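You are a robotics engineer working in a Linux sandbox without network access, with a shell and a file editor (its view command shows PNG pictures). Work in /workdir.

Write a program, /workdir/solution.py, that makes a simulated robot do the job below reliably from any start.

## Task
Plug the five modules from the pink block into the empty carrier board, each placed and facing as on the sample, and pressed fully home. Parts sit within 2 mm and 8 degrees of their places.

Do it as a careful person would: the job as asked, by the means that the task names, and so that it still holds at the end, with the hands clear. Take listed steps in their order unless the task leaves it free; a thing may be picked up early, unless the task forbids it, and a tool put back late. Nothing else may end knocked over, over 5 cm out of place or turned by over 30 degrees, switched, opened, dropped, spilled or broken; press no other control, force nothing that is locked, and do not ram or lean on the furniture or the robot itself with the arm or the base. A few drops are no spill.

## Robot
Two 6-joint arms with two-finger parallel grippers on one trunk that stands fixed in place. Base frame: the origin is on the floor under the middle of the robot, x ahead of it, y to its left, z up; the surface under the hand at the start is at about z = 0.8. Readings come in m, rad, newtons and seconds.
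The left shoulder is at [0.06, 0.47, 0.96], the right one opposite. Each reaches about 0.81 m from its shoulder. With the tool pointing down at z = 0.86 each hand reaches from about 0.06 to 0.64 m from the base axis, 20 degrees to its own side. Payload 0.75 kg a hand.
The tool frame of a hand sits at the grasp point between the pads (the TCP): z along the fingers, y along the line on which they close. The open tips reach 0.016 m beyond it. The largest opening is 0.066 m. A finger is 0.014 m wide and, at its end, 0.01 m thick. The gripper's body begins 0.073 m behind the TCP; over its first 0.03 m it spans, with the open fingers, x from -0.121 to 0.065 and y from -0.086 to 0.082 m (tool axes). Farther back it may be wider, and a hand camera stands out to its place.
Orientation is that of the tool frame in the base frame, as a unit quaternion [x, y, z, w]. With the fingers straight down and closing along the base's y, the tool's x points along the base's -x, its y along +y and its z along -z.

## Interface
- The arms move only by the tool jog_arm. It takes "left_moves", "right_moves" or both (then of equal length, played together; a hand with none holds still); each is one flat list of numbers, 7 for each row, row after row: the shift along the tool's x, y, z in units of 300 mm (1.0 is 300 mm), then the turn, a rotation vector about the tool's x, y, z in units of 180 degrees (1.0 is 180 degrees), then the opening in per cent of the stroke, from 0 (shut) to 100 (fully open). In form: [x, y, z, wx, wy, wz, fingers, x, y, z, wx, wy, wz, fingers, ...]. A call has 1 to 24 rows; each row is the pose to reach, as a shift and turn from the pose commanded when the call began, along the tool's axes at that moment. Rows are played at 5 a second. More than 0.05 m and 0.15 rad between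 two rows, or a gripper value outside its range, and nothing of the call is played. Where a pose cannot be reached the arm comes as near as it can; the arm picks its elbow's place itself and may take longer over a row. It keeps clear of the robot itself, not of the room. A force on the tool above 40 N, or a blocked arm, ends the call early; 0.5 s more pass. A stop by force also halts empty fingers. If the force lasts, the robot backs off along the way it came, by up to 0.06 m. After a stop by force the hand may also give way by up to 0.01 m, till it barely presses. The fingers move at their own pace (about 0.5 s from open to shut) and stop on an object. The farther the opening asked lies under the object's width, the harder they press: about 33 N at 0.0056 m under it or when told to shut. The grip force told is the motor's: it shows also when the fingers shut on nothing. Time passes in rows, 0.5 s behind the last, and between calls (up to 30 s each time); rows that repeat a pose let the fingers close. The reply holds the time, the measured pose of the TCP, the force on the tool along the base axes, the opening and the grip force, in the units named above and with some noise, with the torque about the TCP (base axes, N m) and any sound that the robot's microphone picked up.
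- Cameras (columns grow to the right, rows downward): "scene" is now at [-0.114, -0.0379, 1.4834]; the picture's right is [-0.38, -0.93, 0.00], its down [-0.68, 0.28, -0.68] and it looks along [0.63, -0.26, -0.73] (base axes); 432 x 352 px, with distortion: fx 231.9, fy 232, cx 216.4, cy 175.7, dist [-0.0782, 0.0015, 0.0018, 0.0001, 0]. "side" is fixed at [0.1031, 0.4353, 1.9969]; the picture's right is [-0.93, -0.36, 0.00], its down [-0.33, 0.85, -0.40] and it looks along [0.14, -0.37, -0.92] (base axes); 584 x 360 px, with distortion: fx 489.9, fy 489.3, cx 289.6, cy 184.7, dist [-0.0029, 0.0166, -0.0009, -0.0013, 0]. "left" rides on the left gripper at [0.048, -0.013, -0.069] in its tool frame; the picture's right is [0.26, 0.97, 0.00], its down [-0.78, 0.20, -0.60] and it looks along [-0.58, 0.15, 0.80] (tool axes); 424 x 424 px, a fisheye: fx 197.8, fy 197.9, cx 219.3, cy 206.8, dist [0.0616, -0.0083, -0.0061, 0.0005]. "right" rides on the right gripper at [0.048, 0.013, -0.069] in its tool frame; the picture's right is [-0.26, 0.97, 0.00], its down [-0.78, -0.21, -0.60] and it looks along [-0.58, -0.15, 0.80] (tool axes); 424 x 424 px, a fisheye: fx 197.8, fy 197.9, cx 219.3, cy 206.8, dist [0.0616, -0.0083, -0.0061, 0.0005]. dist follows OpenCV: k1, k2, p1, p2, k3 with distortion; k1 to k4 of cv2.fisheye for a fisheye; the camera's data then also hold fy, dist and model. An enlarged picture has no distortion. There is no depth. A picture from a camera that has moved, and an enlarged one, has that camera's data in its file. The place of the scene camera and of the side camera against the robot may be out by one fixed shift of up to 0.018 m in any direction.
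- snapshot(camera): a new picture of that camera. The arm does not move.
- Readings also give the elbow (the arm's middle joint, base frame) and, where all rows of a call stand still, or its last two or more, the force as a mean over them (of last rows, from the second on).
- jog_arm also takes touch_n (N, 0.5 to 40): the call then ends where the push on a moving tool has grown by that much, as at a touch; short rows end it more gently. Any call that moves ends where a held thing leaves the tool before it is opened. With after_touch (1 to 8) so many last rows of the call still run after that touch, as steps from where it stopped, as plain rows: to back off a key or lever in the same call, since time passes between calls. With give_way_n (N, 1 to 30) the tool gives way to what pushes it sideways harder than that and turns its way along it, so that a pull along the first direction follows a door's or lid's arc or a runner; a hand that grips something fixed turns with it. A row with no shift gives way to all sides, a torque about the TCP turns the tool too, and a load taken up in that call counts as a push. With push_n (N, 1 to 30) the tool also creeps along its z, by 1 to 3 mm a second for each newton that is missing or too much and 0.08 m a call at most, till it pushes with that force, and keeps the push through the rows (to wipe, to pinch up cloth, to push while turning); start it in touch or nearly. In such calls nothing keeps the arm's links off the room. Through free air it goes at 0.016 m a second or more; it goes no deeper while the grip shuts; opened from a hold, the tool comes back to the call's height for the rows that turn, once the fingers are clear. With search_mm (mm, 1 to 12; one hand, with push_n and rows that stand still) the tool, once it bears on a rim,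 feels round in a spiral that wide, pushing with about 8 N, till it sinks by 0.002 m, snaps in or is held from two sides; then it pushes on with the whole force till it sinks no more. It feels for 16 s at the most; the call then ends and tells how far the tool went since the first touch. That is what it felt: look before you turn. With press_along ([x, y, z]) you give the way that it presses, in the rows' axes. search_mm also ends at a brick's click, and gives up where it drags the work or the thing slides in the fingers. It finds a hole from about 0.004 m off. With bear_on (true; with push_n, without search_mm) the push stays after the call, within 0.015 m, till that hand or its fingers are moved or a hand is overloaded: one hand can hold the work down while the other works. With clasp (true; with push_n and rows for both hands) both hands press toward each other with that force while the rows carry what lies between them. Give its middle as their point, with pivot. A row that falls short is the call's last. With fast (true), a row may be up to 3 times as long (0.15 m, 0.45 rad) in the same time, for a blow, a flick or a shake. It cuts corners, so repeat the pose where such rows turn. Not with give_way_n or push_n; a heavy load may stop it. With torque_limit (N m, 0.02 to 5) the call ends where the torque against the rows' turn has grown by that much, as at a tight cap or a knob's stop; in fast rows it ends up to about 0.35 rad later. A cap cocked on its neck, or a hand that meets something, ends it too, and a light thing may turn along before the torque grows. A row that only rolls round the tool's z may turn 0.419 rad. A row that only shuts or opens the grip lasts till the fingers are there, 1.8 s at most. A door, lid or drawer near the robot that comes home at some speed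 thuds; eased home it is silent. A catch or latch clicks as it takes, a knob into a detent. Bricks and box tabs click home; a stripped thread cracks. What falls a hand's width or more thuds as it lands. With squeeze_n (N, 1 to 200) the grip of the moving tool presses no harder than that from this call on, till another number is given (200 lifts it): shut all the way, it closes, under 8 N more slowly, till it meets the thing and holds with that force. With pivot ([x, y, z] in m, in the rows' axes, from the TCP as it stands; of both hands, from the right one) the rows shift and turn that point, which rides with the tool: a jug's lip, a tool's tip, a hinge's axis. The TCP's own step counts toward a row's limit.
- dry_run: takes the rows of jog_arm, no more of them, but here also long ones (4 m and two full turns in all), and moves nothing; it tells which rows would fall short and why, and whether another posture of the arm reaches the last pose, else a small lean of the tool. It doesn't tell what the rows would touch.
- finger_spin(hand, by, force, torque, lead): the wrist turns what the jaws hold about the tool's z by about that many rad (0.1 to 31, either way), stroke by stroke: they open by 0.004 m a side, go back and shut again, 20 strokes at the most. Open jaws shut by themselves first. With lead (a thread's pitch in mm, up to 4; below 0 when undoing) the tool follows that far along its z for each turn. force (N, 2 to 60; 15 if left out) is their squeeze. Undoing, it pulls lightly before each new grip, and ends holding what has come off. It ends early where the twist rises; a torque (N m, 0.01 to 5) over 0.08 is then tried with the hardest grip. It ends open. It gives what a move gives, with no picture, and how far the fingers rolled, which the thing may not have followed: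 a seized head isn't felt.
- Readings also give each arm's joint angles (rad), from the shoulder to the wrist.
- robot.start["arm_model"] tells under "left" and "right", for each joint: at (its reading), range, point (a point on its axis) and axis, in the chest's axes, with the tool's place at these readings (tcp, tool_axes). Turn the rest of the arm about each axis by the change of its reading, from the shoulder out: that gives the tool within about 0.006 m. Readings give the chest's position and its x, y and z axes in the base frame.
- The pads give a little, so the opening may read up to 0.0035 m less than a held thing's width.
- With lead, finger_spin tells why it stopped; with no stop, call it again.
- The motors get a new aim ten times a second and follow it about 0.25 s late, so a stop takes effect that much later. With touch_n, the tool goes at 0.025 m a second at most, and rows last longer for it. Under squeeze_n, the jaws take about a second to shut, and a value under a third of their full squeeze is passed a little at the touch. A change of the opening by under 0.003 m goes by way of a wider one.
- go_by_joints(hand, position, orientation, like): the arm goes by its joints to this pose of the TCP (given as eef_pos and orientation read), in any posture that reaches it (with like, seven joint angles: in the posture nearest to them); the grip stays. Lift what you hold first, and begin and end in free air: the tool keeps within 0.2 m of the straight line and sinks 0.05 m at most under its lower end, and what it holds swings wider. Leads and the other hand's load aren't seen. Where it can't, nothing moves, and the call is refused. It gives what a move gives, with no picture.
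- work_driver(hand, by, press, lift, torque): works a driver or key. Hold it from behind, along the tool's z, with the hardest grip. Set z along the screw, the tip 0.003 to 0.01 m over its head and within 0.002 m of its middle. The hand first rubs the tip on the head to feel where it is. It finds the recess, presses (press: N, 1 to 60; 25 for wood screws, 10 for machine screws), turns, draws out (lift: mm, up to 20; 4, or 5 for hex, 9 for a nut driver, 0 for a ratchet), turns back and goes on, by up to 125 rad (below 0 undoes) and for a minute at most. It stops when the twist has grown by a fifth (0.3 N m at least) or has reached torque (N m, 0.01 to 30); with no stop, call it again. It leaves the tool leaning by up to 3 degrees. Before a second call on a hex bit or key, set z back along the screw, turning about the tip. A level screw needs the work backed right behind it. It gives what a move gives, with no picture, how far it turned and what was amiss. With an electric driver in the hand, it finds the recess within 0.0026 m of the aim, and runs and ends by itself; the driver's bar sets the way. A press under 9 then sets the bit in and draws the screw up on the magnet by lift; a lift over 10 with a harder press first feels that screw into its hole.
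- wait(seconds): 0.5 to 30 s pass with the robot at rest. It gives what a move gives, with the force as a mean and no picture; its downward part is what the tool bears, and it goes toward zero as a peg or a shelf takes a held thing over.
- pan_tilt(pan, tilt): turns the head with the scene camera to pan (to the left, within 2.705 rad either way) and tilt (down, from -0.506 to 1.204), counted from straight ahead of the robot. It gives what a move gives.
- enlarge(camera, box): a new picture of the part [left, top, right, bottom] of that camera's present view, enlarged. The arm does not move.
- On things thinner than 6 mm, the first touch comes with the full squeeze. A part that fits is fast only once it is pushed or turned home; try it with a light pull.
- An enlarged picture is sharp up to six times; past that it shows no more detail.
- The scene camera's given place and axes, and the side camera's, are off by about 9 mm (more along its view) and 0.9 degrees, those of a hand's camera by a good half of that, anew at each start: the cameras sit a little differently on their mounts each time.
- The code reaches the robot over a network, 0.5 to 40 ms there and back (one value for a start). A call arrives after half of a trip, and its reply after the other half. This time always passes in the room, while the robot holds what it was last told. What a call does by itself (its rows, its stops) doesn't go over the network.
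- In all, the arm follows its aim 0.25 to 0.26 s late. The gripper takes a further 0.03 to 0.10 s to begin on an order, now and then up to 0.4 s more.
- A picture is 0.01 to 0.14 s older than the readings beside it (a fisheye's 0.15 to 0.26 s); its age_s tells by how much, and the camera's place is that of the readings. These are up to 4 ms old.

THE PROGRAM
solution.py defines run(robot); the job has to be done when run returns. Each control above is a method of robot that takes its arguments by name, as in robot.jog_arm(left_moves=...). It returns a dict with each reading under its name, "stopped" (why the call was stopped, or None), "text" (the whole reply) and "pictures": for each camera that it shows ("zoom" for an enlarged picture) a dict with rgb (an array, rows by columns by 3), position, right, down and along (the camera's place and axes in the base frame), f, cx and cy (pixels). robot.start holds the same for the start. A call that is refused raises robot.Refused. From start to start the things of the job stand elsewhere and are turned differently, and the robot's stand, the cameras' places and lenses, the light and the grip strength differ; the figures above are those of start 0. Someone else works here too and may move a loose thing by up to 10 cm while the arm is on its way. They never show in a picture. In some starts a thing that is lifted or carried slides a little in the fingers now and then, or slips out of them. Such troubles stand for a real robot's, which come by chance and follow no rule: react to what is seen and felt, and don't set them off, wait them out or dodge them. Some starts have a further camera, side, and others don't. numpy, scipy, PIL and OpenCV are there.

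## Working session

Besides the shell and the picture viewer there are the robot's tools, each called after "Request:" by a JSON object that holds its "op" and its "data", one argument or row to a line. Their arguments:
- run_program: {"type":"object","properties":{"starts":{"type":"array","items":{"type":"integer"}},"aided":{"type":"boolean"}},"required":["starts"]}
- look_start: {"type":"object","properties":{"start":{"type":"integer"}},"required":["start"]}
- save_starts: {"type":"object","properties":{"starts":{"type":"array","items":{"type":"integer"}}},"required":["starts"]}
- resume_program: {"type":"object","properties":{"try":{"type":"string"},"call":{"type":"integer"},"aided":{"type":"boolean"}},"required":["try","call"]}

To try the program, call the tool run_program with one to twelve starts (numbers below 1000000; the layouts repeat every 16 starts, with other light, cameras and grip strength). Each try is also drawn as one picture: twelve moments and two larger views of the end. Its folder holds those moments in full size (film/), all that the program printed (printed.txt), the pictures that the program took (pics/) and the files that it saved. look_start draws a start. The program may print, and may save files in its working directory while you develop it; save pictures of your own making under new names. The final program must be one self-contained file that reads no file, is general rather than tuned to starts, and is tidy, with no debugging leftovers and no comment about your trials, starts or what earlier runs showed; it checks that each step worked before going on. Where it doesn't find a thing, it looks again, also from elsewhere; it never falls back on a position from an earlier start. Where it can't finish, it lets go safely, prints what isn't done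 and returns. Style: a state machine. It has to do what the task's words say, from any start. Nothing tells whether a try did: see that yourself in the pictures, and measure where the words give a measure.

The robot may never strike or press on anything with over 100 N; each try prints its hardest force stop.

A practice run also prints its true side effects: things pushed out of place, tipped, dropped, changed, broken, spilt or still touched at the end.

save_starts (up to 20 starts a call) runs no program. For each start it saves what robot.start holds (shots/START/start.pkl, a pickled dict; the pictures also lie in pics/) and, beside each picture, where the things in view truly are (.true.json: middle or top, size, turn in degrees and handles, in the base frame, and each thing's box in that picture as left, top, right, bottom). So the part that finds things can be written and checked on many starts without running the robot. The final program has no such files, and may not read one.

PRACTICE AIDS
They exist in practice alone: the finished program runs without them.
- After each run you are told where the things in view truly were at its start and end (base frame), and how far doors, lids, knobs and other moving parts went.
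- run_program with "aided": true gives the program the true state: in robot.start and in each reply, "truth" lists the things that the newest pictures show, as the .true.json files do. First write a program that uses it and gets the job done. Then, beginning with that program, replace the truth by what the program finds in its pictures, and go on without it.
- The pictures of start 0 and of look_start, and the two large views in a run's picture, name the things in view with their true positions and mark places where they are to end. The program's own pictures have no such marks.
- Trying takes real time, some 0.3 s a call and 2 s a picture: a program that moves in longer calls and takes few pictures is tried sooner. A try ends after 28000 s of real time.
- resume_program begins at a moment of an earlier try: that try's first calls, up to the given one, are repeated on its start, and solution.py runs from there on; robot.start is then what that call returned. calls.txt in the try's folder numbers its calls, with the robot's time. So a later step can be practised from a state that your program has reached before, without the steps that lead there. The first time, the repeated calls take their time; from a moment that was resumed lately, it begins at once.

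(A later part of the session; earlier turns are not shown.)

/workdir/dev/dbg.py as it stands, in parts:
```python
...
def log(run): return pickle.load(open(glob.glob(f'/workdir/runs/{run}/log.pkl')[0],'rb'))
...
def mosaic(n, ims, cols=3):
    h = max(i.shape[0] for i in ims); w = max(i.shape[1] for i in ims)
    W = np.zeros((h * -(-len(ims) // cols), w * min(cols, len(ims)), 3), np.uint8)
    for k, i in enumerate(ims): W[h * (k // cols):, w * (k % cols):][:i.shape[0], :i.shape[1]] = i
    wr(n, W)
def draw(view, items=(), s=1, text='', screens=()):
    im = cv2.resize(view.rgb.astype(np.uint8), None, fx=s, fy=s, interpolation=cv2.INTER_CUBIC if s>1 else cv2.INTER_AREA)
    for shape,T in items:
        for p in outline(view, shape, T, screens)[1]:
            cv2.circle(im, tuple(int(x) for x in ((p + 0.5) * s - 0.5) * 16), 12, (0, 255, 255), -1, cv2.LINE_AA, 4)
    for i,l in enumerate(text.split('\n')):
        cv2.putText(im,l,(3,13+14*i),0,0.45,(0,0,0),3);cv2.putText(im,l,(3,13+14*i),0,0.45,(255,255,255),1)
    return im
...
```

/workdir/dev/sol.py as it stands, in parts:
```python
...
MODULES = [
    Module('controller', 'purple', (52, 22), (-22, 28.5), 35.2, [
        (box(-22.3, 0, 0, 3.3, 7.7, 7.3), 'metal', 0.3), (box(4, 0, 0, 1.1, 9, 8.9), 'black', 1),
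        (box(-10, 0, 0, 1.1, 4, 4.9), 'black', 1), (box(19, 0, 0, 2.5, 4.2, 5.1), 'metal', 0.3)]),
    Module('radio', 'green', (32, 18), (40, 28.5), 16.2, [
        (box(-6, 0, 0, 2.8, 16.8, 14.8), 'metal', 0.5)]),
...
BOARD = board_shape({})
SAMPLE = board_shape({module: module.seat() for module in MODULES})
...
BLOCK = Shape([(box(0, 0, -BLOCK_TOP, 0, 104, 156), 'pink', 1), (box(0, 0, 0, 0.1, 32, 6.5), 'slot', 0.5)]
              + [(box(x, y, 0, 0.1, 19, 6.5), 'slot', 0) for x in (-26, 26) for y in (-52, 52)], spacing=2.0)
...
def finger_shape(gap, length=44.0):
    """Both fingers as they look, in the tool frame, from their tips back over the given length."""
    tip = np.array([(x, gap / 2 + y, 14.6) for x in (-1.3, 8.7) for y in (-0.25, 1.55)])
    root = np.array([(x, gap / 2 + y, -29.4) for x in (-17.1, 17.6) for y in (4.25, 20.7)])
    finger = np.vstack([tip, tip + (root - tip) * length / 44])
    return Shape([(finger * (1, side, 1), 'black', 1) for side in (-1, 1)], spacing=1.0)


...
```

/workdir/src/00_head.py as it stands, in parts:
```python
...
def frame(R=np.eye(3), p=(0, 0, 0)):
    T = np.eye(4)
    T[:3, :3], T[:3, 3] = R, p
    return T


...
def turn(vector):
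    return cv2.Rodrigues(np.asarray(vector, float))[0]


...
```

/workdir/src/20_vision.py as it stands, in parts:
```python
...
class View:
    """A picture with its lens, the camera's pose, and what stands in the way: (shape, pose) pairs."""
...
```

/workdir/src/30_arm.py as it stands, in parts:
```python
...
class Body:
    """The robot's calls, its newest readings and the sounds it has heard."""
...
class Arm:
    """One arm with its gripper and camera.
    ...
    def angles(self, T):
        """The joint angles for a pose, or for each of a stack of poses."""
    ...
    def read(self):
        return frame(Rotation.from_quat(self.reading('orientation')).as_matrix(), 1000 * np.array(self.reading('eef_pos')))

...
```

```bash
cd /workdir && grep -v '^        ' runs/011_start0/printed.txt | head -150 | cut -c1-130
```

```text
[0 t0] SURVEY 
     fit rest board e0.87 c0.89 d1.06 [360.1  81.2 798.2] yaw -90.0 tilt 1.5
     fit rest sample e0.76 c0.68 d1.17 [360.8 251.6 798.4] yaw -89.9 tilt 1.6
     fit rest block e0.88 c0.50 d1.03 [369.4 -75.5 791.5] yaw 89.7 tilt 4.0
    [(array([350.,  80.]), -90.0), (array([351., 247.]), -89.9), (array([357., -73.]), 89.7)]
[9 t10] CALIBRATE 
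     fit fit_fingers fingers e0.85 c0.00 d0.19 [398.8 259.9 969.3] yaw 34.9 tilt 179.2
     fit fit_fingers fingers e0.92 c0.00 d0.22 [399.2 259.7 969.3] yaw 38.6 tilt 179.4
     fit rest board e0.93 c0.91 d0.31 [366.1  76.1 815.3] yaw -89.6 tilt 3.7
     fit rest board e0.90 c0.83 d0.25 [350.7  80.  812.2] yaw -89.7 tilt 0.6
     fit rest board e0.87 c0.88 d0.25 [350.2  79.2 811.5] yaw -89.9 tilt 0.2
     fit fit_fingers fingers e0.88 c0.00 d0.15 [ 396.5 -251.1  971.9] yaw -35.6 tilt 178.8
     fit fit_fingers fingers e0.97 c0.00 d0.20 [ 396.8 -250.1  973.7] yaw -78.7 tilt 179.4
     fit rest board e0.93 c0.84 d0.33 [380.   84.4 803.5] yaw -89.0 tilt 4.1
     fit rest board e0.99 c0.86 d0.20 [345.7  81.6 813.9] yaw -90.0 tilt 0.9
     fit rest board e0.85 c0.85 d0.26 [351.1  79.1 811.6] yaw -90.0 tilt 0.2
[35 t71] READ_SAMPLE 
     fit rest sample e0.89 c0.72 d0.19 [350.  249.3 811.5] yaw -90.1 tilt 0.1
     fit rest sample e0.88 c0.63 d0.20 [350.2 249.7 811.5] yaw -90.0 tilt 0.1
    [0.0, 0.0, 0.0, 0.0, 0.0]
[42 t89] SEARCH 
     no purple [277. -25. 821.]
     fit identify green e0.92 c0.64 d9.53 [267.9 -84.  808.3] yaw 161.6 tilt 5.9
     fit identify blue e0.94 c0.85 d4.65 [286.7 -20.5 785.2] yaw -132.1 tilt 0.0
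     fit identify yellow e0.90 c0.79 d6.60 [491.8 -36.2 773.9] yaw -148.6 tilt 0.0
     fit identify red e0.95 c0.67 d6.36 [ 409.2 -182.7  780.1] yaw 125.9 tilt 0.0
     fit identify purple e0.96 c0.78 d0.97 [ 318.7 -222.7  812.7] yaw -92.5 tilt 0.0
[52 t102] PLAN 
   move yellow RY c2.0 g0.0 d5.5 -17/0.75>-18/0.87 
[52 t102] APPROACH yellow
     fit identify yellow e0.95 c0.89 d0.23 [463.3 -36.  812.1] yaw -148.8 tilt 0.0
     fit look_at block e1.00 c0.00 d0.21 [354.1 -76.5 809. ] yaw 90.1 tilt 0.0
   move yellow RY c2.0 g0.0 d5.5 -17/0.74>-18/0.87 
[54 t107] GRASP yellow
   gap -0.8999999999999986 held [-1.6  0.  -3.5 -0.1  0.1 -0.3]
[61 t113] CARRY yellow
[62 t117] ALIGN yellow
     fit fit_held yellow e0.85 c0.00 d0.41 [335.3  33.  845.3] yaw -90.5 tilt 1.7
   move yellow RY c9.4 g0.0 d5.5 -3/1.21>-3/1.21 REST14
   held [-1.7 -0.2 -4.5 -1.6  0.3  0.7] goal 
[63 t117] CARRY yellow
[64 t122] ALIGN yellow
     fit fit_held yellow e0.88 c0.00 d0.41 [327.6 -75.7 840.1] yaw -69.7 tilt 15.0
     fit rest block e0.98 c0.43 d0.23 [355.  -76.9 810.6] yaw 90.1 tilt 2.0
   held [-0.1  0.   0.1 -0.2 -0.   0. ] goal [0. 0. 0. 0. 0. 0.]
[65 t122] SET_DOWN yellow
[71 t126] RELEASE yellow
[74 t130] INSPECT yellow
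     fit identify yellow e0.90 c0.79 d0.23 [330.3 -78.7 821.7] yaw -69.8 tilt 0.0
     fit look_at block e1.00 c0.00 d0.23 [356.2 -76.4 809. ] yaw 90.1 tilt 0.0
[75 t130] PLAN yellow
   move yellow RY c1.5 g0.0 d5.5 -11/1.27>-12/0.71 
[75 t130] APPROACH yellow
     fit identify yellow e0.95 c0.83 d0.23 [329.9 -78.7 821. ] yaw -69.8 tilt 0.0
     fit look_at block e0.91 c0.00 d0.21 [355.7 -77.4 809. ] yaw 90.1 tilt 0.0
   move yellow RY c1.5 g0.0 d5.5 -11/1.28>-12/0.71 
[77 t134] GRASP yellow
   gap -1.1000000000000014 held [ 0.3  0.  -1.5  0.1  0.1  0.2]
[83 t140] CARRY yellow
[84 t143] ALIGN yellow
     fit fit_held yellow e0.94 c0.00 d0.36 [331.7  31.7 841.7] yaw -89.7 tilt 2.0
     fit align board e0.98 c0.00 d0.15 [350.2  79.8 812.2] yaw -90.1 tilt 0.1
   held [-0.9 -0.2 -2.2  1.8  0.6 -0.2] goal [-0.3  0.1  0.2 -0.1 -0.1 -0.1]
[85 t143] PLUG_IN yellow
[98 t152] RELEASE yellow
[101 t156] INSPECT yellow
     fit seating board e0.99 c0.00 d0.15 [350.5  79.1 812.3] yaw -90.2 tilt 0.2
     fit seating yellow e0.96 c0.00 d0.36 [330.8  34.3 825.5] yaw -90.1 tilt 0.6
     seating yellow [-0.   0.1 -0.1 -0.2 -0.4  0. ]
[102 t156] PLAN yellow
   move green RY c4.4 g1.5 d2.5 -18/1.42>-24/0.76 
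[102 t156] APPROACH green
     fit identify green e0.85 c0.55 d0.55 [263.2 -86.9 812.7] yaw 161.6 tilt 0.0
     fit look_at block e0.99 c0.00 d0.28 [361.8 -77.  809. ] yaw 90.2 tilt 0.0
   move green RY c3.3 g0.0 d5.5 -23/1.43>-24/0.75 
[104 t162] GRASP green
grasp (radio): the fingers were held up 2.9 mm above the grasp
[112 t170] RECOVER green
[114 t173] SEARCH 
     fit identify green e0.91 c0.64 d9.28 [267.8 -84.  808.8] yaw 161.8 tilt 4.9
[116 t178] PLAN 
   move blue LY c3.0 g1.5 d2.5 0/0.99>0/1.30 
[116 t178] APPROACH blue
     fit identify blue e0.98 c0.93 d0.20 [267.4 -21.6 813.3] yaw -132.1 tilt 0.0
     fit look_at block e1.00 c0.00 d0.26 [354.9 -80.6 809. ] yaw 90.0 tilt 0.0
   move blue LY c2.3 g1.5 d2.5 0/0.99>0/1.30 
[119 t186] GRASP blue
   gap -0.8999999999999986 held [ 0.4  0.  -0.5 -0.1  0.3 -0.1]
[126 t193] CARRY blue
[127 t196] ALIGN blue
     fit fit_held blue e0.98 c0.00 d0.40 [331.9  78.3 845.4] yaw -90.7 tilt 1.4
     fit align board e1.00 c0.00 d0.16 [350.4  80.7 812.1] yaw -89.8 tilt 0.3
   held [ 0.1  0.6  0.1  0.5 -1.   0.4] goal [ 0.1  0.9  0.2 -0.   0.3  0.2]
[128 t196] PLUG_IN blue
[144 t208] RELEASE blue
[147 t211] INSPECT blue
     fit seating board e0.99 c0.00 d0.14 [350.   80.1 813.4] yaw -89.9 tilt 0.2
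     fit seating blue e1.00 c0.00 d0.43 [330.5  80.  826.1] yaw -89.1 tilt 0.5
     seating blue [-0.1 -0.1 -0.5  0.4 -0.4  0.8]
[148 t211] PLAN blue
   move green LY c4.5 g1.2 d5.5 3/0.67>6/0.76 
[148 t211] APPROACH green
     fit identify green e0.98 c0.61 d0.33 [261.7 -86.7 813.2] yaw 161.4 tilt 0.0
     fit look_at block e0.92 c0.00 d5.00 [351.7 -80.6 809. ] yaw 89.8 tilt 0.0
   move green LY c4.3 g1.5 d2.5 6/0.64>6/0.79 
[150 t218] GRASP green
   gap -1.1000000000000014 held [-0.1  0.  -0.7 -0.2 -0.1  0.1]
[155 t222] CARRY green
[156 t228] ALIGN green
     fit fit_held green e0.96 c0.00 d0.66 [378.6  37.  849.2] yaw -90.0 tilt 1.9
     fit align board e0.97 c0.00 d0.36 [350.2  79.4 812.2] yaw -90.0 tilt 0.5
   held [-0.1  0.1 -1.8  1.7 -0.2  0.1] goal [-0.1 -0.2  0.5 -0.5  0.2  0. ]
[157 t228] PLUG_IN green
[171 t238] RELEASE green
[174 t241] INSPECT green
     fit seating board e0.97 c0.00 d0.35 [350.2  79.9 813.6] yaw -89.9 tilt 0.5
     fit seating green e0.99 c0.00 d0.70 [379.1  39.5 825.5] yaw -90.0 tilt 0.7
     seating green [ 0.2 -0.5 -1.5 -0.1  0.1 -0. ]
[175 t241] PLAN green
   move purple RY c5.7 g0.0 d5.5 0/1.71>0/1.01 REST0
[175 t241] APPROACH purple
     fit identify purple e0.98 c0.92 d0.23 [ 316.3 -225.1  812.6] yaw -91.8 tilt 0.0
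     fit look_at block e0.00 c0.00 d99.00 [351.7 -80.6 809. ] yaw 89.8 tilt 0.0
   move purple RY c5.7 g0.0 d5.5 0/1.73>0/1.01 REST0
[178 t258] GRASP purple
   gap -1.3000000000000007 held [ 1.5  0.  -1.6 -0.1  0.   0.2]
[183 t268] CARRY purple
[185 t276] ALIGN purple
     fit fit_held purple e0.97 c0.00 d0.32 [327.5 -52.2 836.8] yaw 109.0 tilt 0.8
     fit rest block e0.99 c0.45 d0.44 [351.7 -77.8 810. ] yaw 91.1 tilt 1.6
   held [ 1.6 -0.1 -2.5  0.7 -0.1  0.7] goal [0. 0. 0. 0. 0. 0.]
[186 t276] SET_DOWN purple
[192 t281] RELEASE purple
[195 t284] INSPECT purple
     fit identify purple e0.86 c0.58 d0.26 [326.  -51.4 821.5] yaw 110.4 tilt 0.0
     fit look_at block e0.75 c0.00 d0.18 [350.7 -77.6 809. ] yaw 90.4 tilt 0.0
[196 t284] PLAN purple
   move purple LY c0.7 g0.0 d5.5 -12/0.91>-12/1.04 
[196 t284] APPROACH purple
     no purple [326. -51. 817.]
approach (controller): the module is not where it was
[200 t296] RECOVER purple
[202 t300] SEARCH 
     fit identify purple e0.98 c0.55 d6.08 [342.5 -50.4 798.4] yaw 109.7 tilt 0.0
[205 t306] PLAN 
   move purple LY c3.6 g0.0 d5.5 -6/0.75>-6/1.14 
[205 t306] APPROACH purple
     fit identify purple e0.86 c0.41 d0.31 [325.5 -51.4 822.3] yaw 110.2 tilt 0.0
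     fit look_at block e0.86 c0.00 d0.12 [350.1 -79.9 809. ] yaw 90.3 tilt 0.0
   move purple LY c3.7 g0.0 d5.5 -12/0.92>-12/1.04 
```

View /workdir/runs/011_start0/film.png

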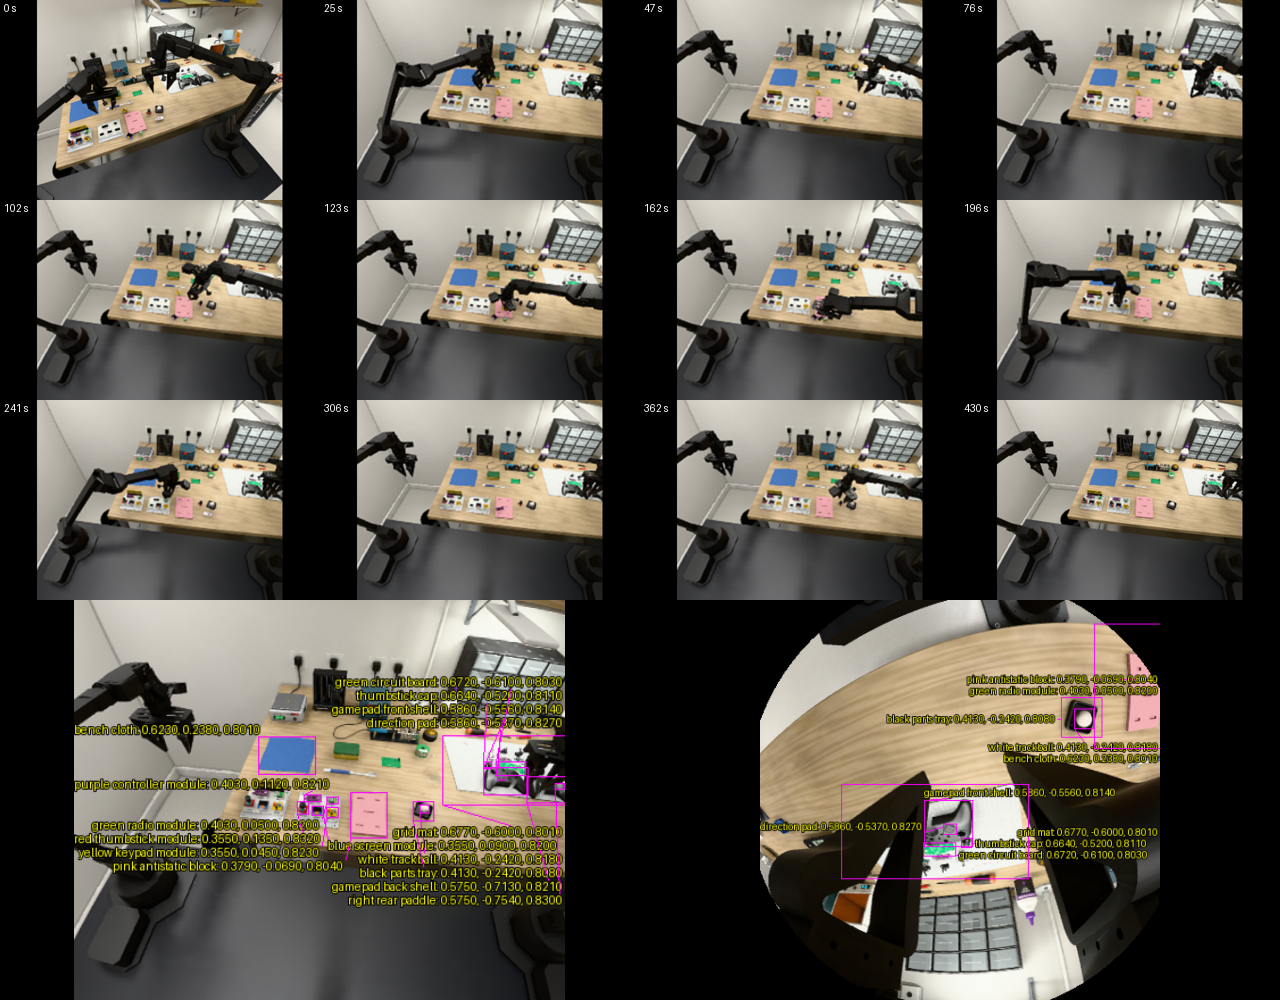

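```bash
cd /workdir && awk '/GRASP|PLUG_IN|SET_DOWN/{printf "\n%s %s: ",$3,$4} /^        /{gsub(/[ ]+/," ");printf "%s;",$0}' runs/011_start0/printed.txt | cut -c1-420
cat > dev/show.py <<'E'
from dbg import *
import sys
SH={'board':BOARD,'sample':SAMPLE,'block':BLOCK,**{m.colour:m.shape for m in MODULES}}
def pictures(run):
    """{call number: (picture, notes, last readings, stack)}"""
    L=log(run);out={};n=-1;cur=None;last=L[0][2]
    for name,k,r,t in L:
        if name!='note':n+=1
        if 'left_eef_pos' in r:last=r
        if name=='enlarge':cur=out[n]=(r['pictures']['zoom'],[],last,t,k['camera'])
        if name=='note' and cur:cur[1].append((t,k))
    return out
def view_of(p):
    pic,ns,last,t,cam=p;v=View(pic)
    for kind,k in ns:
        if 'cam' in k:v.pose=k['cam']
        if cam!='scene' and k.get('screens'):v.tool=k['screens'][0];v.screens=[(finger_shape(1000*last[cam+'_finger_gap'],75),v.tool)]
    return v
if __name__=='__main__':
    ims=[]
    for arg in sys.argv[1:]:
        if '_' in arg:P=pictures(arg);continue
        for n in (P if arg=='all' else [min(k for k in P if k>=int(arg))]):
            v=view_of(P[n]);items={k['name']:(SH[k['name']],k['pose']) for kind,k in P[n][1] if kind=='fit' and k['name'] in SH}
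            ims.append(draw(v,list(items.values()),0.5 if arg=='all' else 1,'%d %s'%(n,' '.join('%s%.2f'%(k['name'][:3],k.get('edges',0)) for _,k in P[n][1] if 'name' in k))))
    mosaic('t',ims,8 if 'all' in sys.argv else 3)
E
cd dev; python3 show.py 011_start0 103 194 197 207 62 294
```

```text
GRASP yellow:  [-0.3 -1.3 18.3] 4.0; [-1.2 -2.5 1.4] 6.1; [-1.1 -2.1 -3.7] 9.2; [-1. -1.9 -3.7] 12.5; [-0.9 -1.8 -3.7] 12.3; [-0.6 -0.8 -3.9] 16.5;
SET_DOWN yellow:  [ 0.1 0.1 10.2] 5.1 ; [ 0.1 -0.2 3.2] 5.1 ; [-0. -0.3 0.7] 6.4 ; [0.3 0.1 0.7] 10.1 ; [0.5 0.7 0.5] 12.4 ; [1. 1.2 0.4] 12.3 ;
GRASP yellow:  [ 0.3 -1.4 20.3] 4.8; [ 0.8 -0.7 11.2] 5.7; [ 0.2 -0.1 6.3] 5.0; [0.9 0. 2.1] 6.2; [ 0.7 0.2 -0.6] 4.8;
PLUG_IN yellow:  [-1.8 1.2 11.4] 0.9 ; [ 0.1 0.1 10.3] 0.2 ; [ 1. 1.4 10.5] 4.2 ; [0.9 0.7 8.4] 3.6 ; [-0.3 0.9 6.3] 4.9 ; [-0.3 0.7 6. ] 5.7 ; [-0.7 0.2 4.6] 8.5 ; [-0.7 0.2 4.3] 9.2 ; [-0.7 0.3 4.1] 11.7 ; [-0.6 0.4 1.1] 6.6 snap; [-0.6 0.3 0. ] 11.1 ; [-0.6 0.4 -0.1] 13.2 ; [-0.6 0.3 -0.2] 17.8 ;
GRASP green:  [ 1.7 0.3 25.2] 3.3; [-0.5 -0.9 16.3] 5.2; [-0.7 -0.8 9.9] 5.0; [-0.5 -0. 4.8] 4.9; [0.5 0.5 3.1] 9.6; [0.7 1. 2.9] 11.5; [0.7 1. 2.9] 12.8; [0.8 0.9 2.9] 11.0;
GRASP blue:  [ 1.1 1.7 21.4] 4.9; [ 0.1 0.4 12.3] 5.5; [-0.2 0.1 9.1] 4.8; [-0.2 0.1 8.9] 4.0; [-0. -0.2 4.2] 4.1; [-0.3 -0.2 -0.4] 7.5;
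PLUG_IN blue:  [ 0.6 1.3 16.5] 1.0 ; [-0.7 0.6 12.4] 3.8 ; [-0.5 0.5 9.2] 3.7 ; [-0.5 0.4 9.1] 2.7 ; [-0.4 0.3 9.1] 3.2 ; [ 1. -1.7 8.6] 4.3 ; [-0.2 -1.3 6. ] 6.0 ; [-0.3 -1.3 5.8] 3.5 ; [-0.3 -0.9 5.5] 6.1 ; [-0.2 -0.9 5.4] 7.2 ; [-0.1 -1.2 5.2] 9.5 ; [ 0.2 -1.4 3.8] 10.0 ; [-0.2 -1.4 2.8] 8.6 ; [ 0.1 -1.1 0.3] 9.1 snap; [ 0.2 -1.4 -0.8] 12.6 ; [ 0.3 -1.4 -1. ] 16.6 ;
GRASP green:  [-0.2 0. 18.7] 4.2; [-0.1 0.7 8.7] 5.9; [ 0.8 -0. 2.7] 4.9; [ 0.2 0.3 -0.6] 6.9;
PLUG_IN green:  [-0.4 3.4 8.1] 0.2 ; [0.4 1.1 6.9] 2.7 ; [0.3 0.9 6.8] 1.9 ; [0.3 0.9 6.8] 3.5 ; [0.4 0.6 4.6] 4.2 ; [0.4 0.6 4.6] 2.5 ; [0.4 0.5 4.4] 4.0 ; [-0. 0.3 1.7] 3.8 ; [-0. 0.3 1.6] 8.2 ; [0. 0.2 1.1] 8.8 snap; [ 0.2 0.3 -0.1] 10.4 ; [ 0.4 0.2 -0.3] 11.8 ; [ 0.4 0.1 -0.3] 14.8 ; [ 0.4 -0.1 -0.4] 17.6 ;
GRASP purple:  [-0.3 0.5 20.8] 5.5; [-0.4 0. 10.6] 5.2; [-0.9 -0.5 5.1] 6.1; [-1.6 -1.1 -0.4] 5.2;
SET_DOWN purple:  [-0.5 -2.1 5.2] 2.7 ; [-0.4 -0.7 1.5] 2.8 ; [-0.3 0.3 0.9] 7.9 ; [-0.2 0.4 0.9] 6.8 ; [-0.2 0.5 0.9] 8.9 ; [-0.2 0.6 0.9] 9.8 ;
GRASP purple:  [-2.8 4.5 -4. ] -3.1; [-1. 0.7 -4.8] -1.0; [-0.9 0.3 -4.9] -1.2;
PLUG_IN purple:  [-0.6 1. 16. ] 1.1 ; [-0.4 0.4 12. ] 3.5 ; [ 1.8 -0.7 10.2] 4.0 ; [ 1.3 -0.1 10.3] 2.0 ; [ 1.3 -0.1 10.2] 1.1 ; [ 1.2 0. 10.1] 3.4 ; [ 0.2 -0.2 9.9] 2.1 ; [-0. -0. 9.5] 4.3 ; [0.1 0.2 8.3] 4.4 ; [-0.1 0.3 7.4] 5.1 ; [-0.1 0.4 6. ] 7.7 ; [-0.1 0.5 4.8] 8.5 ; [0. 0.5 4.5] 11.5 ; [0.1 0.2 4. ] 11.5 ; [0.1 0.1 3.9] 11.3 ; [0. 0.5 1.9] 10.7 ; [0. 0.3 0.1] 13.2 snap; [ 0. 0.3 -0. ] 16.6 ;
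GRASP red:  [-1.9 1.7 35.5] 5.2; [-0.1 -0.2 26.8] 6.7; [ 0.2 0. 18.2] 5.1; [-0.4 -0.3 10.7] 5.4; [-0.2 -0.3 5.8] 4.9; [ 0.1 -0.2 1.3] 6.0; [-0.1 -0. -0.3] 4.9;
SET_DOWN red:  [ 0.5 -0.2 6.5] 3.1 ; [-0.5 0.2 1.1] 3.6 ; [0.3 1.7 0.3] 9.5 ; [0.3 1.8 0.2] 13.0 ; [0.3 1.9 0.2] 12.7 ; [0.4 1.8 0.3] 11.4 ;
GRASP red:  [ 0.6 -0.8 36.1] 5.7; [-0.7 0.7 25.7] -0.6; [-0.5 -1.9 18.4] 5.2; [-0.9 0.6 9.5] 4.1; [-0.7 -0. 5. ] 6.1; [-0.7 -0. 0.2] 5.6;
PLUG_IN red:  [ 0.5 0.2 20. ] 5.5 ; [ 0.7 -0.1 16.2] 4.9 ; [ 0.3 -0.1 11.8] 5.6 ; [ 0. 0.3 10.4] 5.6 ; [0.1 0.4 8. ] 5.0 ; [-0.5 0.2 6.2] 6.4 ; [-0.5 0.2 5.9] 9.9 ; [-0.6 0.4 5.6] 9.8 ; [-0.5 0.5 3.8] 8.0 ; [-0.5 0.2 2. ] 11.1 ; [-0.3 0.4 0.5] 12.3 snap; [-0.4 0.1 -0.7] 14.7 ; [-0.4 0.1 -0.8] 17.5 ; [-0.3 0. -0.9] 21.8 ;
```

View /workdir/v/t.png

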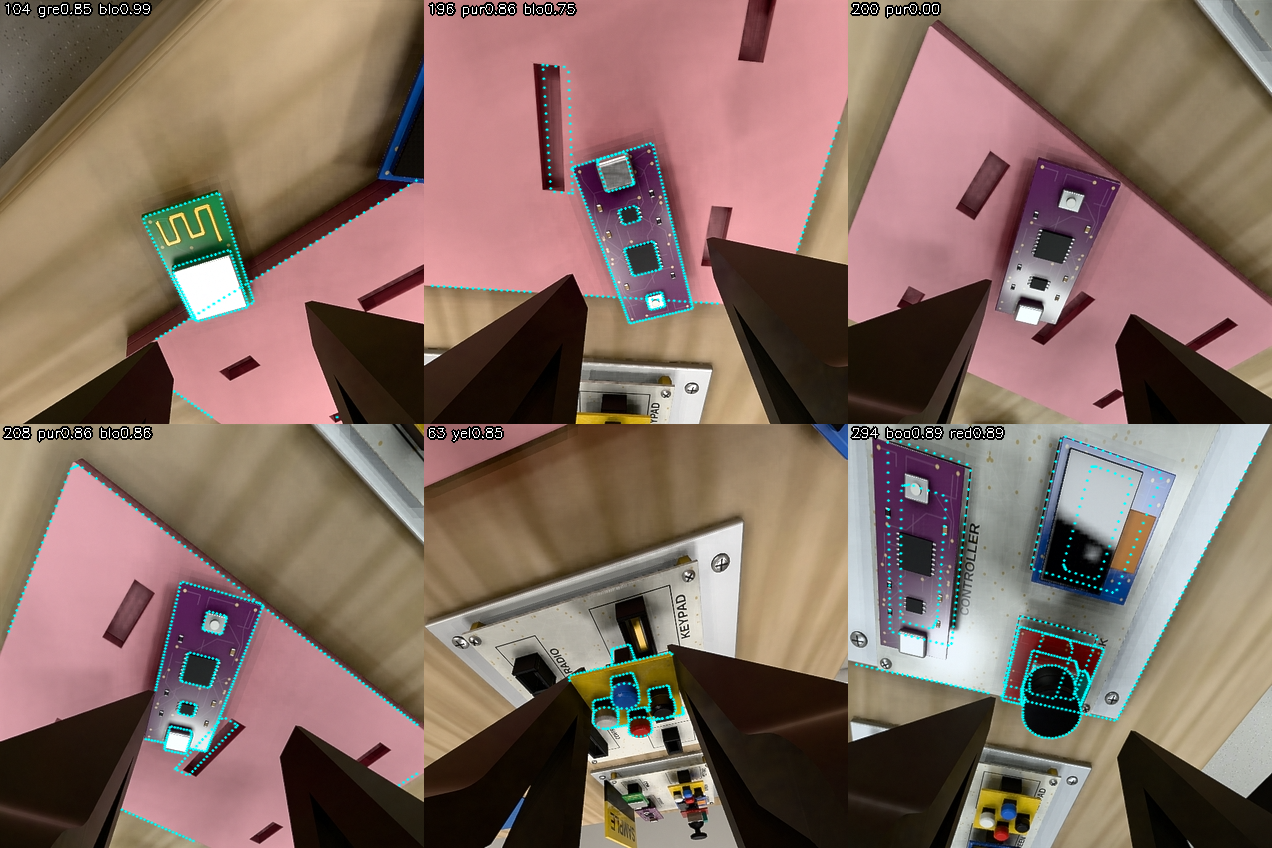

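```bash
cd /workdir/dev && cat > calls.py <<'E'
from dbg import *
import sys
L=[x for x in log(sys.argv[1]) if x[0]!='note']
for n in range(int(sys.argv[2]),int(sys.argv[3])):
    name,k,r,t=L[n];s=''
    for h in('left','right'):
        if h+'_moves' in k:
            m=np.reshape(k[h+'_moves'],(-1,7));s='%s rows %d last %s %s op %.0f -> %s q %s F %s gap %.1f'%(h[0],len(m),(m[-1,:3]*300).round(1),(m[-1,3:6]*180).round(1),m[-1,6],(1000*np.array(r[h+'_eef_pos'])).round(1),' '.join('%.3f'%x for x in np.array(r[h+'_joint angles'])[[0,1,3,4,5,6]]),r[h+'_force'],1000*r[h+'_finger_gap'])
    if name=='enlarge': s=str([x for x in r if x!='text'])+str(r['pictures']['zoom']['position'])
    print(n,name,r.get('t'),s,r.get('stopped') or '',r.get('heard') or '',t.split('<')[1] if '<' in t else '')
E
python3 calls.py 011_start0 205 214; python3 calls.py 011_start0 53 60;python3 calls.py 011_start0 156 160
```

```text
205 enlarge None ['stopped', '4.01 times; it has an f, cx and cy of its own', 'truth', 'pictures'][-0.11  0.01  1.47]   look
206 jog_arm 312.4 l rows 24 last [  17.6 -485.5  218.9] [ 6.7 -0.4 69.4] op 54 -> [350.7 -43.1 867.8] q 1.030 0.843 0.897 0.079 1.251 -0.211 F [3.0, -3.8, 5.4] gap 35.9   move
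207 jog_arm 313.1 l rows 1 last [0. 0. 0.] [0. 0. 0.] op 54 -> [350.8 -42.9 866.9] q 1.030 0.843 0.899 0.079 1.248 -0.211 F [2.9, -3.6, 5.4] gap 35.9   move
208 enlarge None ['stopped', '1.96 times; it has an f, cx and cy of its own', 'truth', 'pictures'][0.32 0.01 0.93]   look
209 jog_arm 314.8 l rows 1 last [ 1.5 -4.5  8.2] [-0.4 -5.6 -0.9] op 48 -> [343.3 -40.3 832.4] q 1.037 0.819 1.072 0.091 1.058 -0.202 F [13.6, -23.8, -3.1] gap 31.8   steer
210 jog_arm 315.5 l rows 1 last [-1.3  1.8  7.3] [-0.3 -1.9 -0.1] op 48 -> [345.5 -43.8 832. ] q 1.037 0.799 1.114 0.094 0.984 -0.209 F [12.7, -20.6, -1.0] gap 31.8   steer
211 jog_arm 316.2 l rows 1 last [-0.2  0.8  0.3] [ 0.1 -0.2 -0.2] op 48 -> [345.7 -44.2 832. ] q 1.037 0.799 1.115 0.094 0.979 -0.202 F [12.6, -20.0, -1.2] gap 31.8   steer
212 jog_arm 317.6 l rows 3 last [0. 0. 0.] [0. 0. 0.] op 0 -> [345.4 -44.3 831.9] q 1.037 0.798 1.122 0.096 0.972 -0.202 F [11.5, -19.7, 0.8] gap 20.9   grip
213 jog_arm 322.9 l rows 24 last [ 80.7  82.2 -67.2] [ -22.4    6.  -126.9] op 0 -> [386.9  74.  868.3] q 0.892 0.689 1.173 -0.028 1.332 1.934 F [10.1, -14.2, -5.9] gap 20.9   move
53 jog_arm 106.6 r rows 11 last [-93.  -66.6 156.7] [ 5.8 -2.2 28. ] op 67 -> [483.9 -21.6 849.7] q 0.864 0.892 0.887 -0.178 1.105 0.365 F [3.5, 4.8, 5.1] gap 44.3   move
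54 enlarge None ['stopped', '1.94 times; it has an f, cx and cy of its own', 'truth', 'pictures'][ 0.42 -0.04  0.9 ]   look
55 jog_arm 108.0 r rows 1 last [ 2.3 -5.   9.2] [ 0.  -0.4  0.1] op 61 -> [487.2 -27.3 838.8] q 0.855 0.890 0.929 -0.182 1.059 0.365 F [4.7, 4.7, 4.0] gap 40.1   steer
56 jog_arm 108.9 r rows 2 last [ 6.7  1.5 16.5] [ 0.2  0.8 -0.3] op 61 -> [486.3 -28.3 822. ] q 0.855 0.913 0.941 -0.185 1.033 0.367 F [1.1, 2.3, 6.1] gap 40.1   steer
57 jog_arm 109.6 r rows 1 last [1.2 1.6 7.5] [-0.1 -0.2  0. ] op 61 -> [486.4 -27.8 816.8] q 0.855 0.923 0.941 -0.185 1.025 0.368 F [-4.2, -3.5, 9.2] gap 39.7   steer
58 jog_arm 110.3 r rows 1 last [0.6 1.1 4. ] [-0.1 -0.2  0. ] op 61 -> [486.5 -27.6 816.8] q 0.855 0.923 0.939 -0.185 1.025 0.367 F [-13.3, -16.1, 12.5] gap 39.6   steer
59 jog_arm 111.1 r rows 1 last [-0.3  0.6  0.4] [-0.  -0.2  0.1] op 61 -> [486.6 -27.5 816.8] q 0.855 0.923 0.939 -0.185 1.025 0.367 F [-15.5, -17.9, 12.3] gap 39.6   steer
156 jog_arm 227.5 l rows 23 last [  81.1 -154.1  -37.3] [  10.3    0.5 -108. ] op 0 -> [399.   40.6 861.6] q 0.904 0.822 0.948 -0.002 1.408 -0.668 F [2.4, -3.2, 5.0] gap 16.9   move
157 enlarge None ['stopped', '1.63 times; it has an f, cx and cy of its own', 'truth', 'pictures'][0.39 0.09 0.93]   look
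158 jog_arm 228.5 l rows 1 last [ 2.  -0.8  4.2] [-1.6  0.2 -0.2] op 0 -> [397.8  46.1 845.9] q 0.906 0.824 0.997 -0.019 1.367 -0.654 F [10.2, -13.6, 0.2] gap 16.9   steer
159 jog_arm 229.2 l rows 1 last [-2.4 -0.1  3.1] [-0.7 -0.7  0.1] op 0 -> [398.6  43.8 844.8] q 0.909 0.820 1.007 -0.030 1.344 -0.649 F [11.4, -15.7, 2.7] gap 16.9   steer
```

```bash
cd /workdir/dev && cat > leads.py <<'E'
from dbg import *
import sys
L=[x for x in log(sys.argv[1]) if x[0]!='note']
class R:start=L[0][2]
b=Body(R);arms={h:Arm(b,h) for h in('left','right')};prev={h:a.angles(a.read()) for h,a in arms.items()}
for n,(name,k,r,t) in enumerate(L):
    for h,a in arms.items():
        if h+'_moves' in k:
            b.readings=r;m=np.reshape(k[h+'_moves'],(-1,7))[-1];a.aim=a.aim@frame(turn(m[3:6]*np.pi),m[:3]*300)
            if r['stopped']:a.aim=a.read()
            q=a.angles(a.read());J=np.array(r[h+'_joint angles'])[[0,1,3,4,5,6]]*(-1,1,1,-1,1,-1)
            if any(int(x.split('-')[0])<=n<int(x.split('-')[1]) for x in sys.argv[2:]):print(n,h[0],len(k[h+'_moves'])//7,t.split('<')[1],'lead',(1000*(a.angles(a.aim)-q)).round().astype(int),'dq',(1000*(q-prev[h])).round().astype(int),'q-J',(1000*(q-J)).round().astype(int),'bend %.2f'%q[2],r[h+'_force'])
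            prev[h]=q
E
python3 leads.py 011_start0 53-64 76-84 156-163 206-212
```

```text
53 r 11 move lead [ -1  -6  35  -5 -24   5] dq [ -82  622 -640  -91  -28  440] q-J [ 1729 -1373  -200  -357     2   731] bend 0.69 [3.5, 4.8, 5.1]
55 r 1 steer lead [  0  -3  22  -4 -14   4] dq [-10  -5  48  -5 -52   2] q-J [ 1710 -1376  -194  -366    -4   733] bend 0.74 [4.7, 4.7, 4.0]
56 r 2 steer lead [ 1  3 12 -2 -6  5] dq [  0  23  12  -3 -25   0] q-J [ 1710 -1376  -194  -372    -3   735] bend 0.75 [1.1, 2.3, 6.1]
57 r 1 steer lead [  2   7  14  -5 -16   9] dq [-1 10 -1  3 -8  0] q-J [ 1709 -1376  -195  -369    -2   737] bend 0.75 [-4.2, -3.5, 9.2]
58 r 1 steer lead [  3  13  16  -7 -27  12] dq [ 0  1 -2  0  1  0] q-J [ 1709 -1375  -195  -369    -1   735] bend 0.74 [-13.3, -16.1, 12.5]
59 r 1 steer lead [  4  14  17  -8 -31  15] dq [ 0  1 -1  0  1  0] q-J [ 1709 -1374  -197  -369    -1   735] bend 0.74 [-15.5, -17.9, 12.3]
60 r 1 steer lead [  4  17  10  -7 -21  16] dq [  1  -2   7  -3 -14   1] q-J [ 1712 -1377  -192  -374    -3   740] bend 0.75 [2.9, 4.7, 16.5]
61 r 3 grip lead [  0  15  13  -3 -19   1] dq [ 4  1 -2 -4 -2 15] q-J [ 1718 -1375  -195  -378    -2   769] bend 0.75 [-8.3, -8.9, 11.2]
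62 r 16 move lead [  4   2  18   7 -13   0] dq [  144  -109    98   307    53 -1013] q-J [ 2007 -1376  -193   234    -3 -1255] bend 0.85 [3.5, 4.5, 5.3]
76 r 8 move lead [ 0 10  7 -1 -8  1] dq [ -66  -21   65  178  -95 -140] q-J [ 1761 -1374  -197   273     1 -2262] bend 1.24 [2.2, 2.8, 5.7]
78 r 1 steer lead [ 1 11  0  3  0 -1] dq [  0  11  23  -2 -36  -3] q-J [ 1761 -1373  -197   272     1 -2268] bend 1.26 [-0.3, 0.4, 4.8]
79 r 1 steer lead [ 1 13  1  6 -2 -7] dq [  1  16   5   2 -23  -1] q-J [ 1762 -1375  -197   276     1 -2271] bend 1.27 [3.0, 3.0, 5.7]
80 r 1 steer lead [ 1 12  3  4 -5 -3] dq [  0  10   1   5  -7 -11] q-J [ 1762 -1373  -196   286     1 -2293] bend 1.27 [1.2, 1.6, 5.0]
81 r 1 steer lead [ 1 13  2  5 -1 -6] dq [ -1   6   5   2 -15  -1] q-J [ 1761 -1376  -193   288    -3 -2294] bend 1.27 [4.1, 2.5, 6.2]
82 r 1 steer lead [ 1 10  5  6 -4 -8] dq [ 1  7 -3 -1  0  0] q-J [ 1762 -1374  -196   287     0 -2294] bend 1.27 [1.5, 1.5, 4.8]
83 r 3 grip lead [ 1  8  5  1 -3  1] dq [ 0  2  1  5 -1 -9] q-J [ 1762 -1374  -195   298    -2 -2313] bend 1.27 [-2.5, -2.3, 5.0]
156 l 23 move lead [ 1 14  7  4 -2 -4] dq [  300  -120   112   -30   156 -1581] q-J [    1 -1375  -196    -2     0     0] bend 0.75 [2.4, -3.2, 5.0]
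158 l 1 steer lead [-4 -8  8  9 -6 -4] dq [ -2   3  49  19 -41 -15] q-J [    1 -1374  -196     0     0    -1] bend 0.80 [10.2, -13.6, 0.2]
159 l 1 steer lead [ -3  -7  14   3 -11  -3] dq [ -4  -4  11   8 -24  -4] q-J [    0 -1374  -195    -3    -1     0] bend 0.81 [11.4, -15.7, 2.7]
160 l 1 steer lead [ -2  -8  16  -1 -13  -1] dq [-1 -1  2  2 -3 -2] q-J [   -2 -1375  -195    -1    -2    -2] bend 0.81 [10.8, -13.6, 1.9]
161 l 1 steer lead [ -2 -11  18  -3 -16   0] dq [0 0 0 0 0 0] q-J [   -2 -1375  -195    -1     0    -2] bend 0.81 [10.7, -12.6, 3.5]
162 l 1 steer lead [ -3 -12  13   0  -6   1] dq [  2   0   8  -6 -12   0] q-J [    0 -1375  -194    -2     0    -1] bend 0.82 [15.1, -20.5, 4.2]
206 l 24 move lead [-6 12  9  2 -4 -6] dq [-1037  1084 -1011     5  -188   186] q-J [    0 -1376  -195    -1    -2    -1] bend 0.70 [3.0, -3.8, 5.4]
207 l 1 move lead [-6 12  7  2 -1 -6] dq [ 0  0  3  0 -3  1] q-J [    1 -1375  -194    -2    -1    -1] bend 0.70 [2.9, -3.6, 5.4]
209 l 1 steer lead [ -4 -39  19  -5 -15  -2] dq [  -8  -26  174  -11 -193  -10] q-J [    0 -1378  -193     0    -5    -1] bend 0.88 [13.6, -23.8, -3.1]
210 l 1 steer lead [ -2 -25  14  -7 -11  -3] dq [  0 -16  39  -2 -69   6] q-J [    0 -1373  -196     1     1    -2] bend 0.92 [12.7, -20.6, -1.0]
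211 l 1 steer lead [  0 -25  14  -9 -11   5] dq [ 0  0  1  0 -4 -7] q-J [    0 -1374  -196     0     2    -2] bend 0.92 [12.6, -20.0, -1.2]
```

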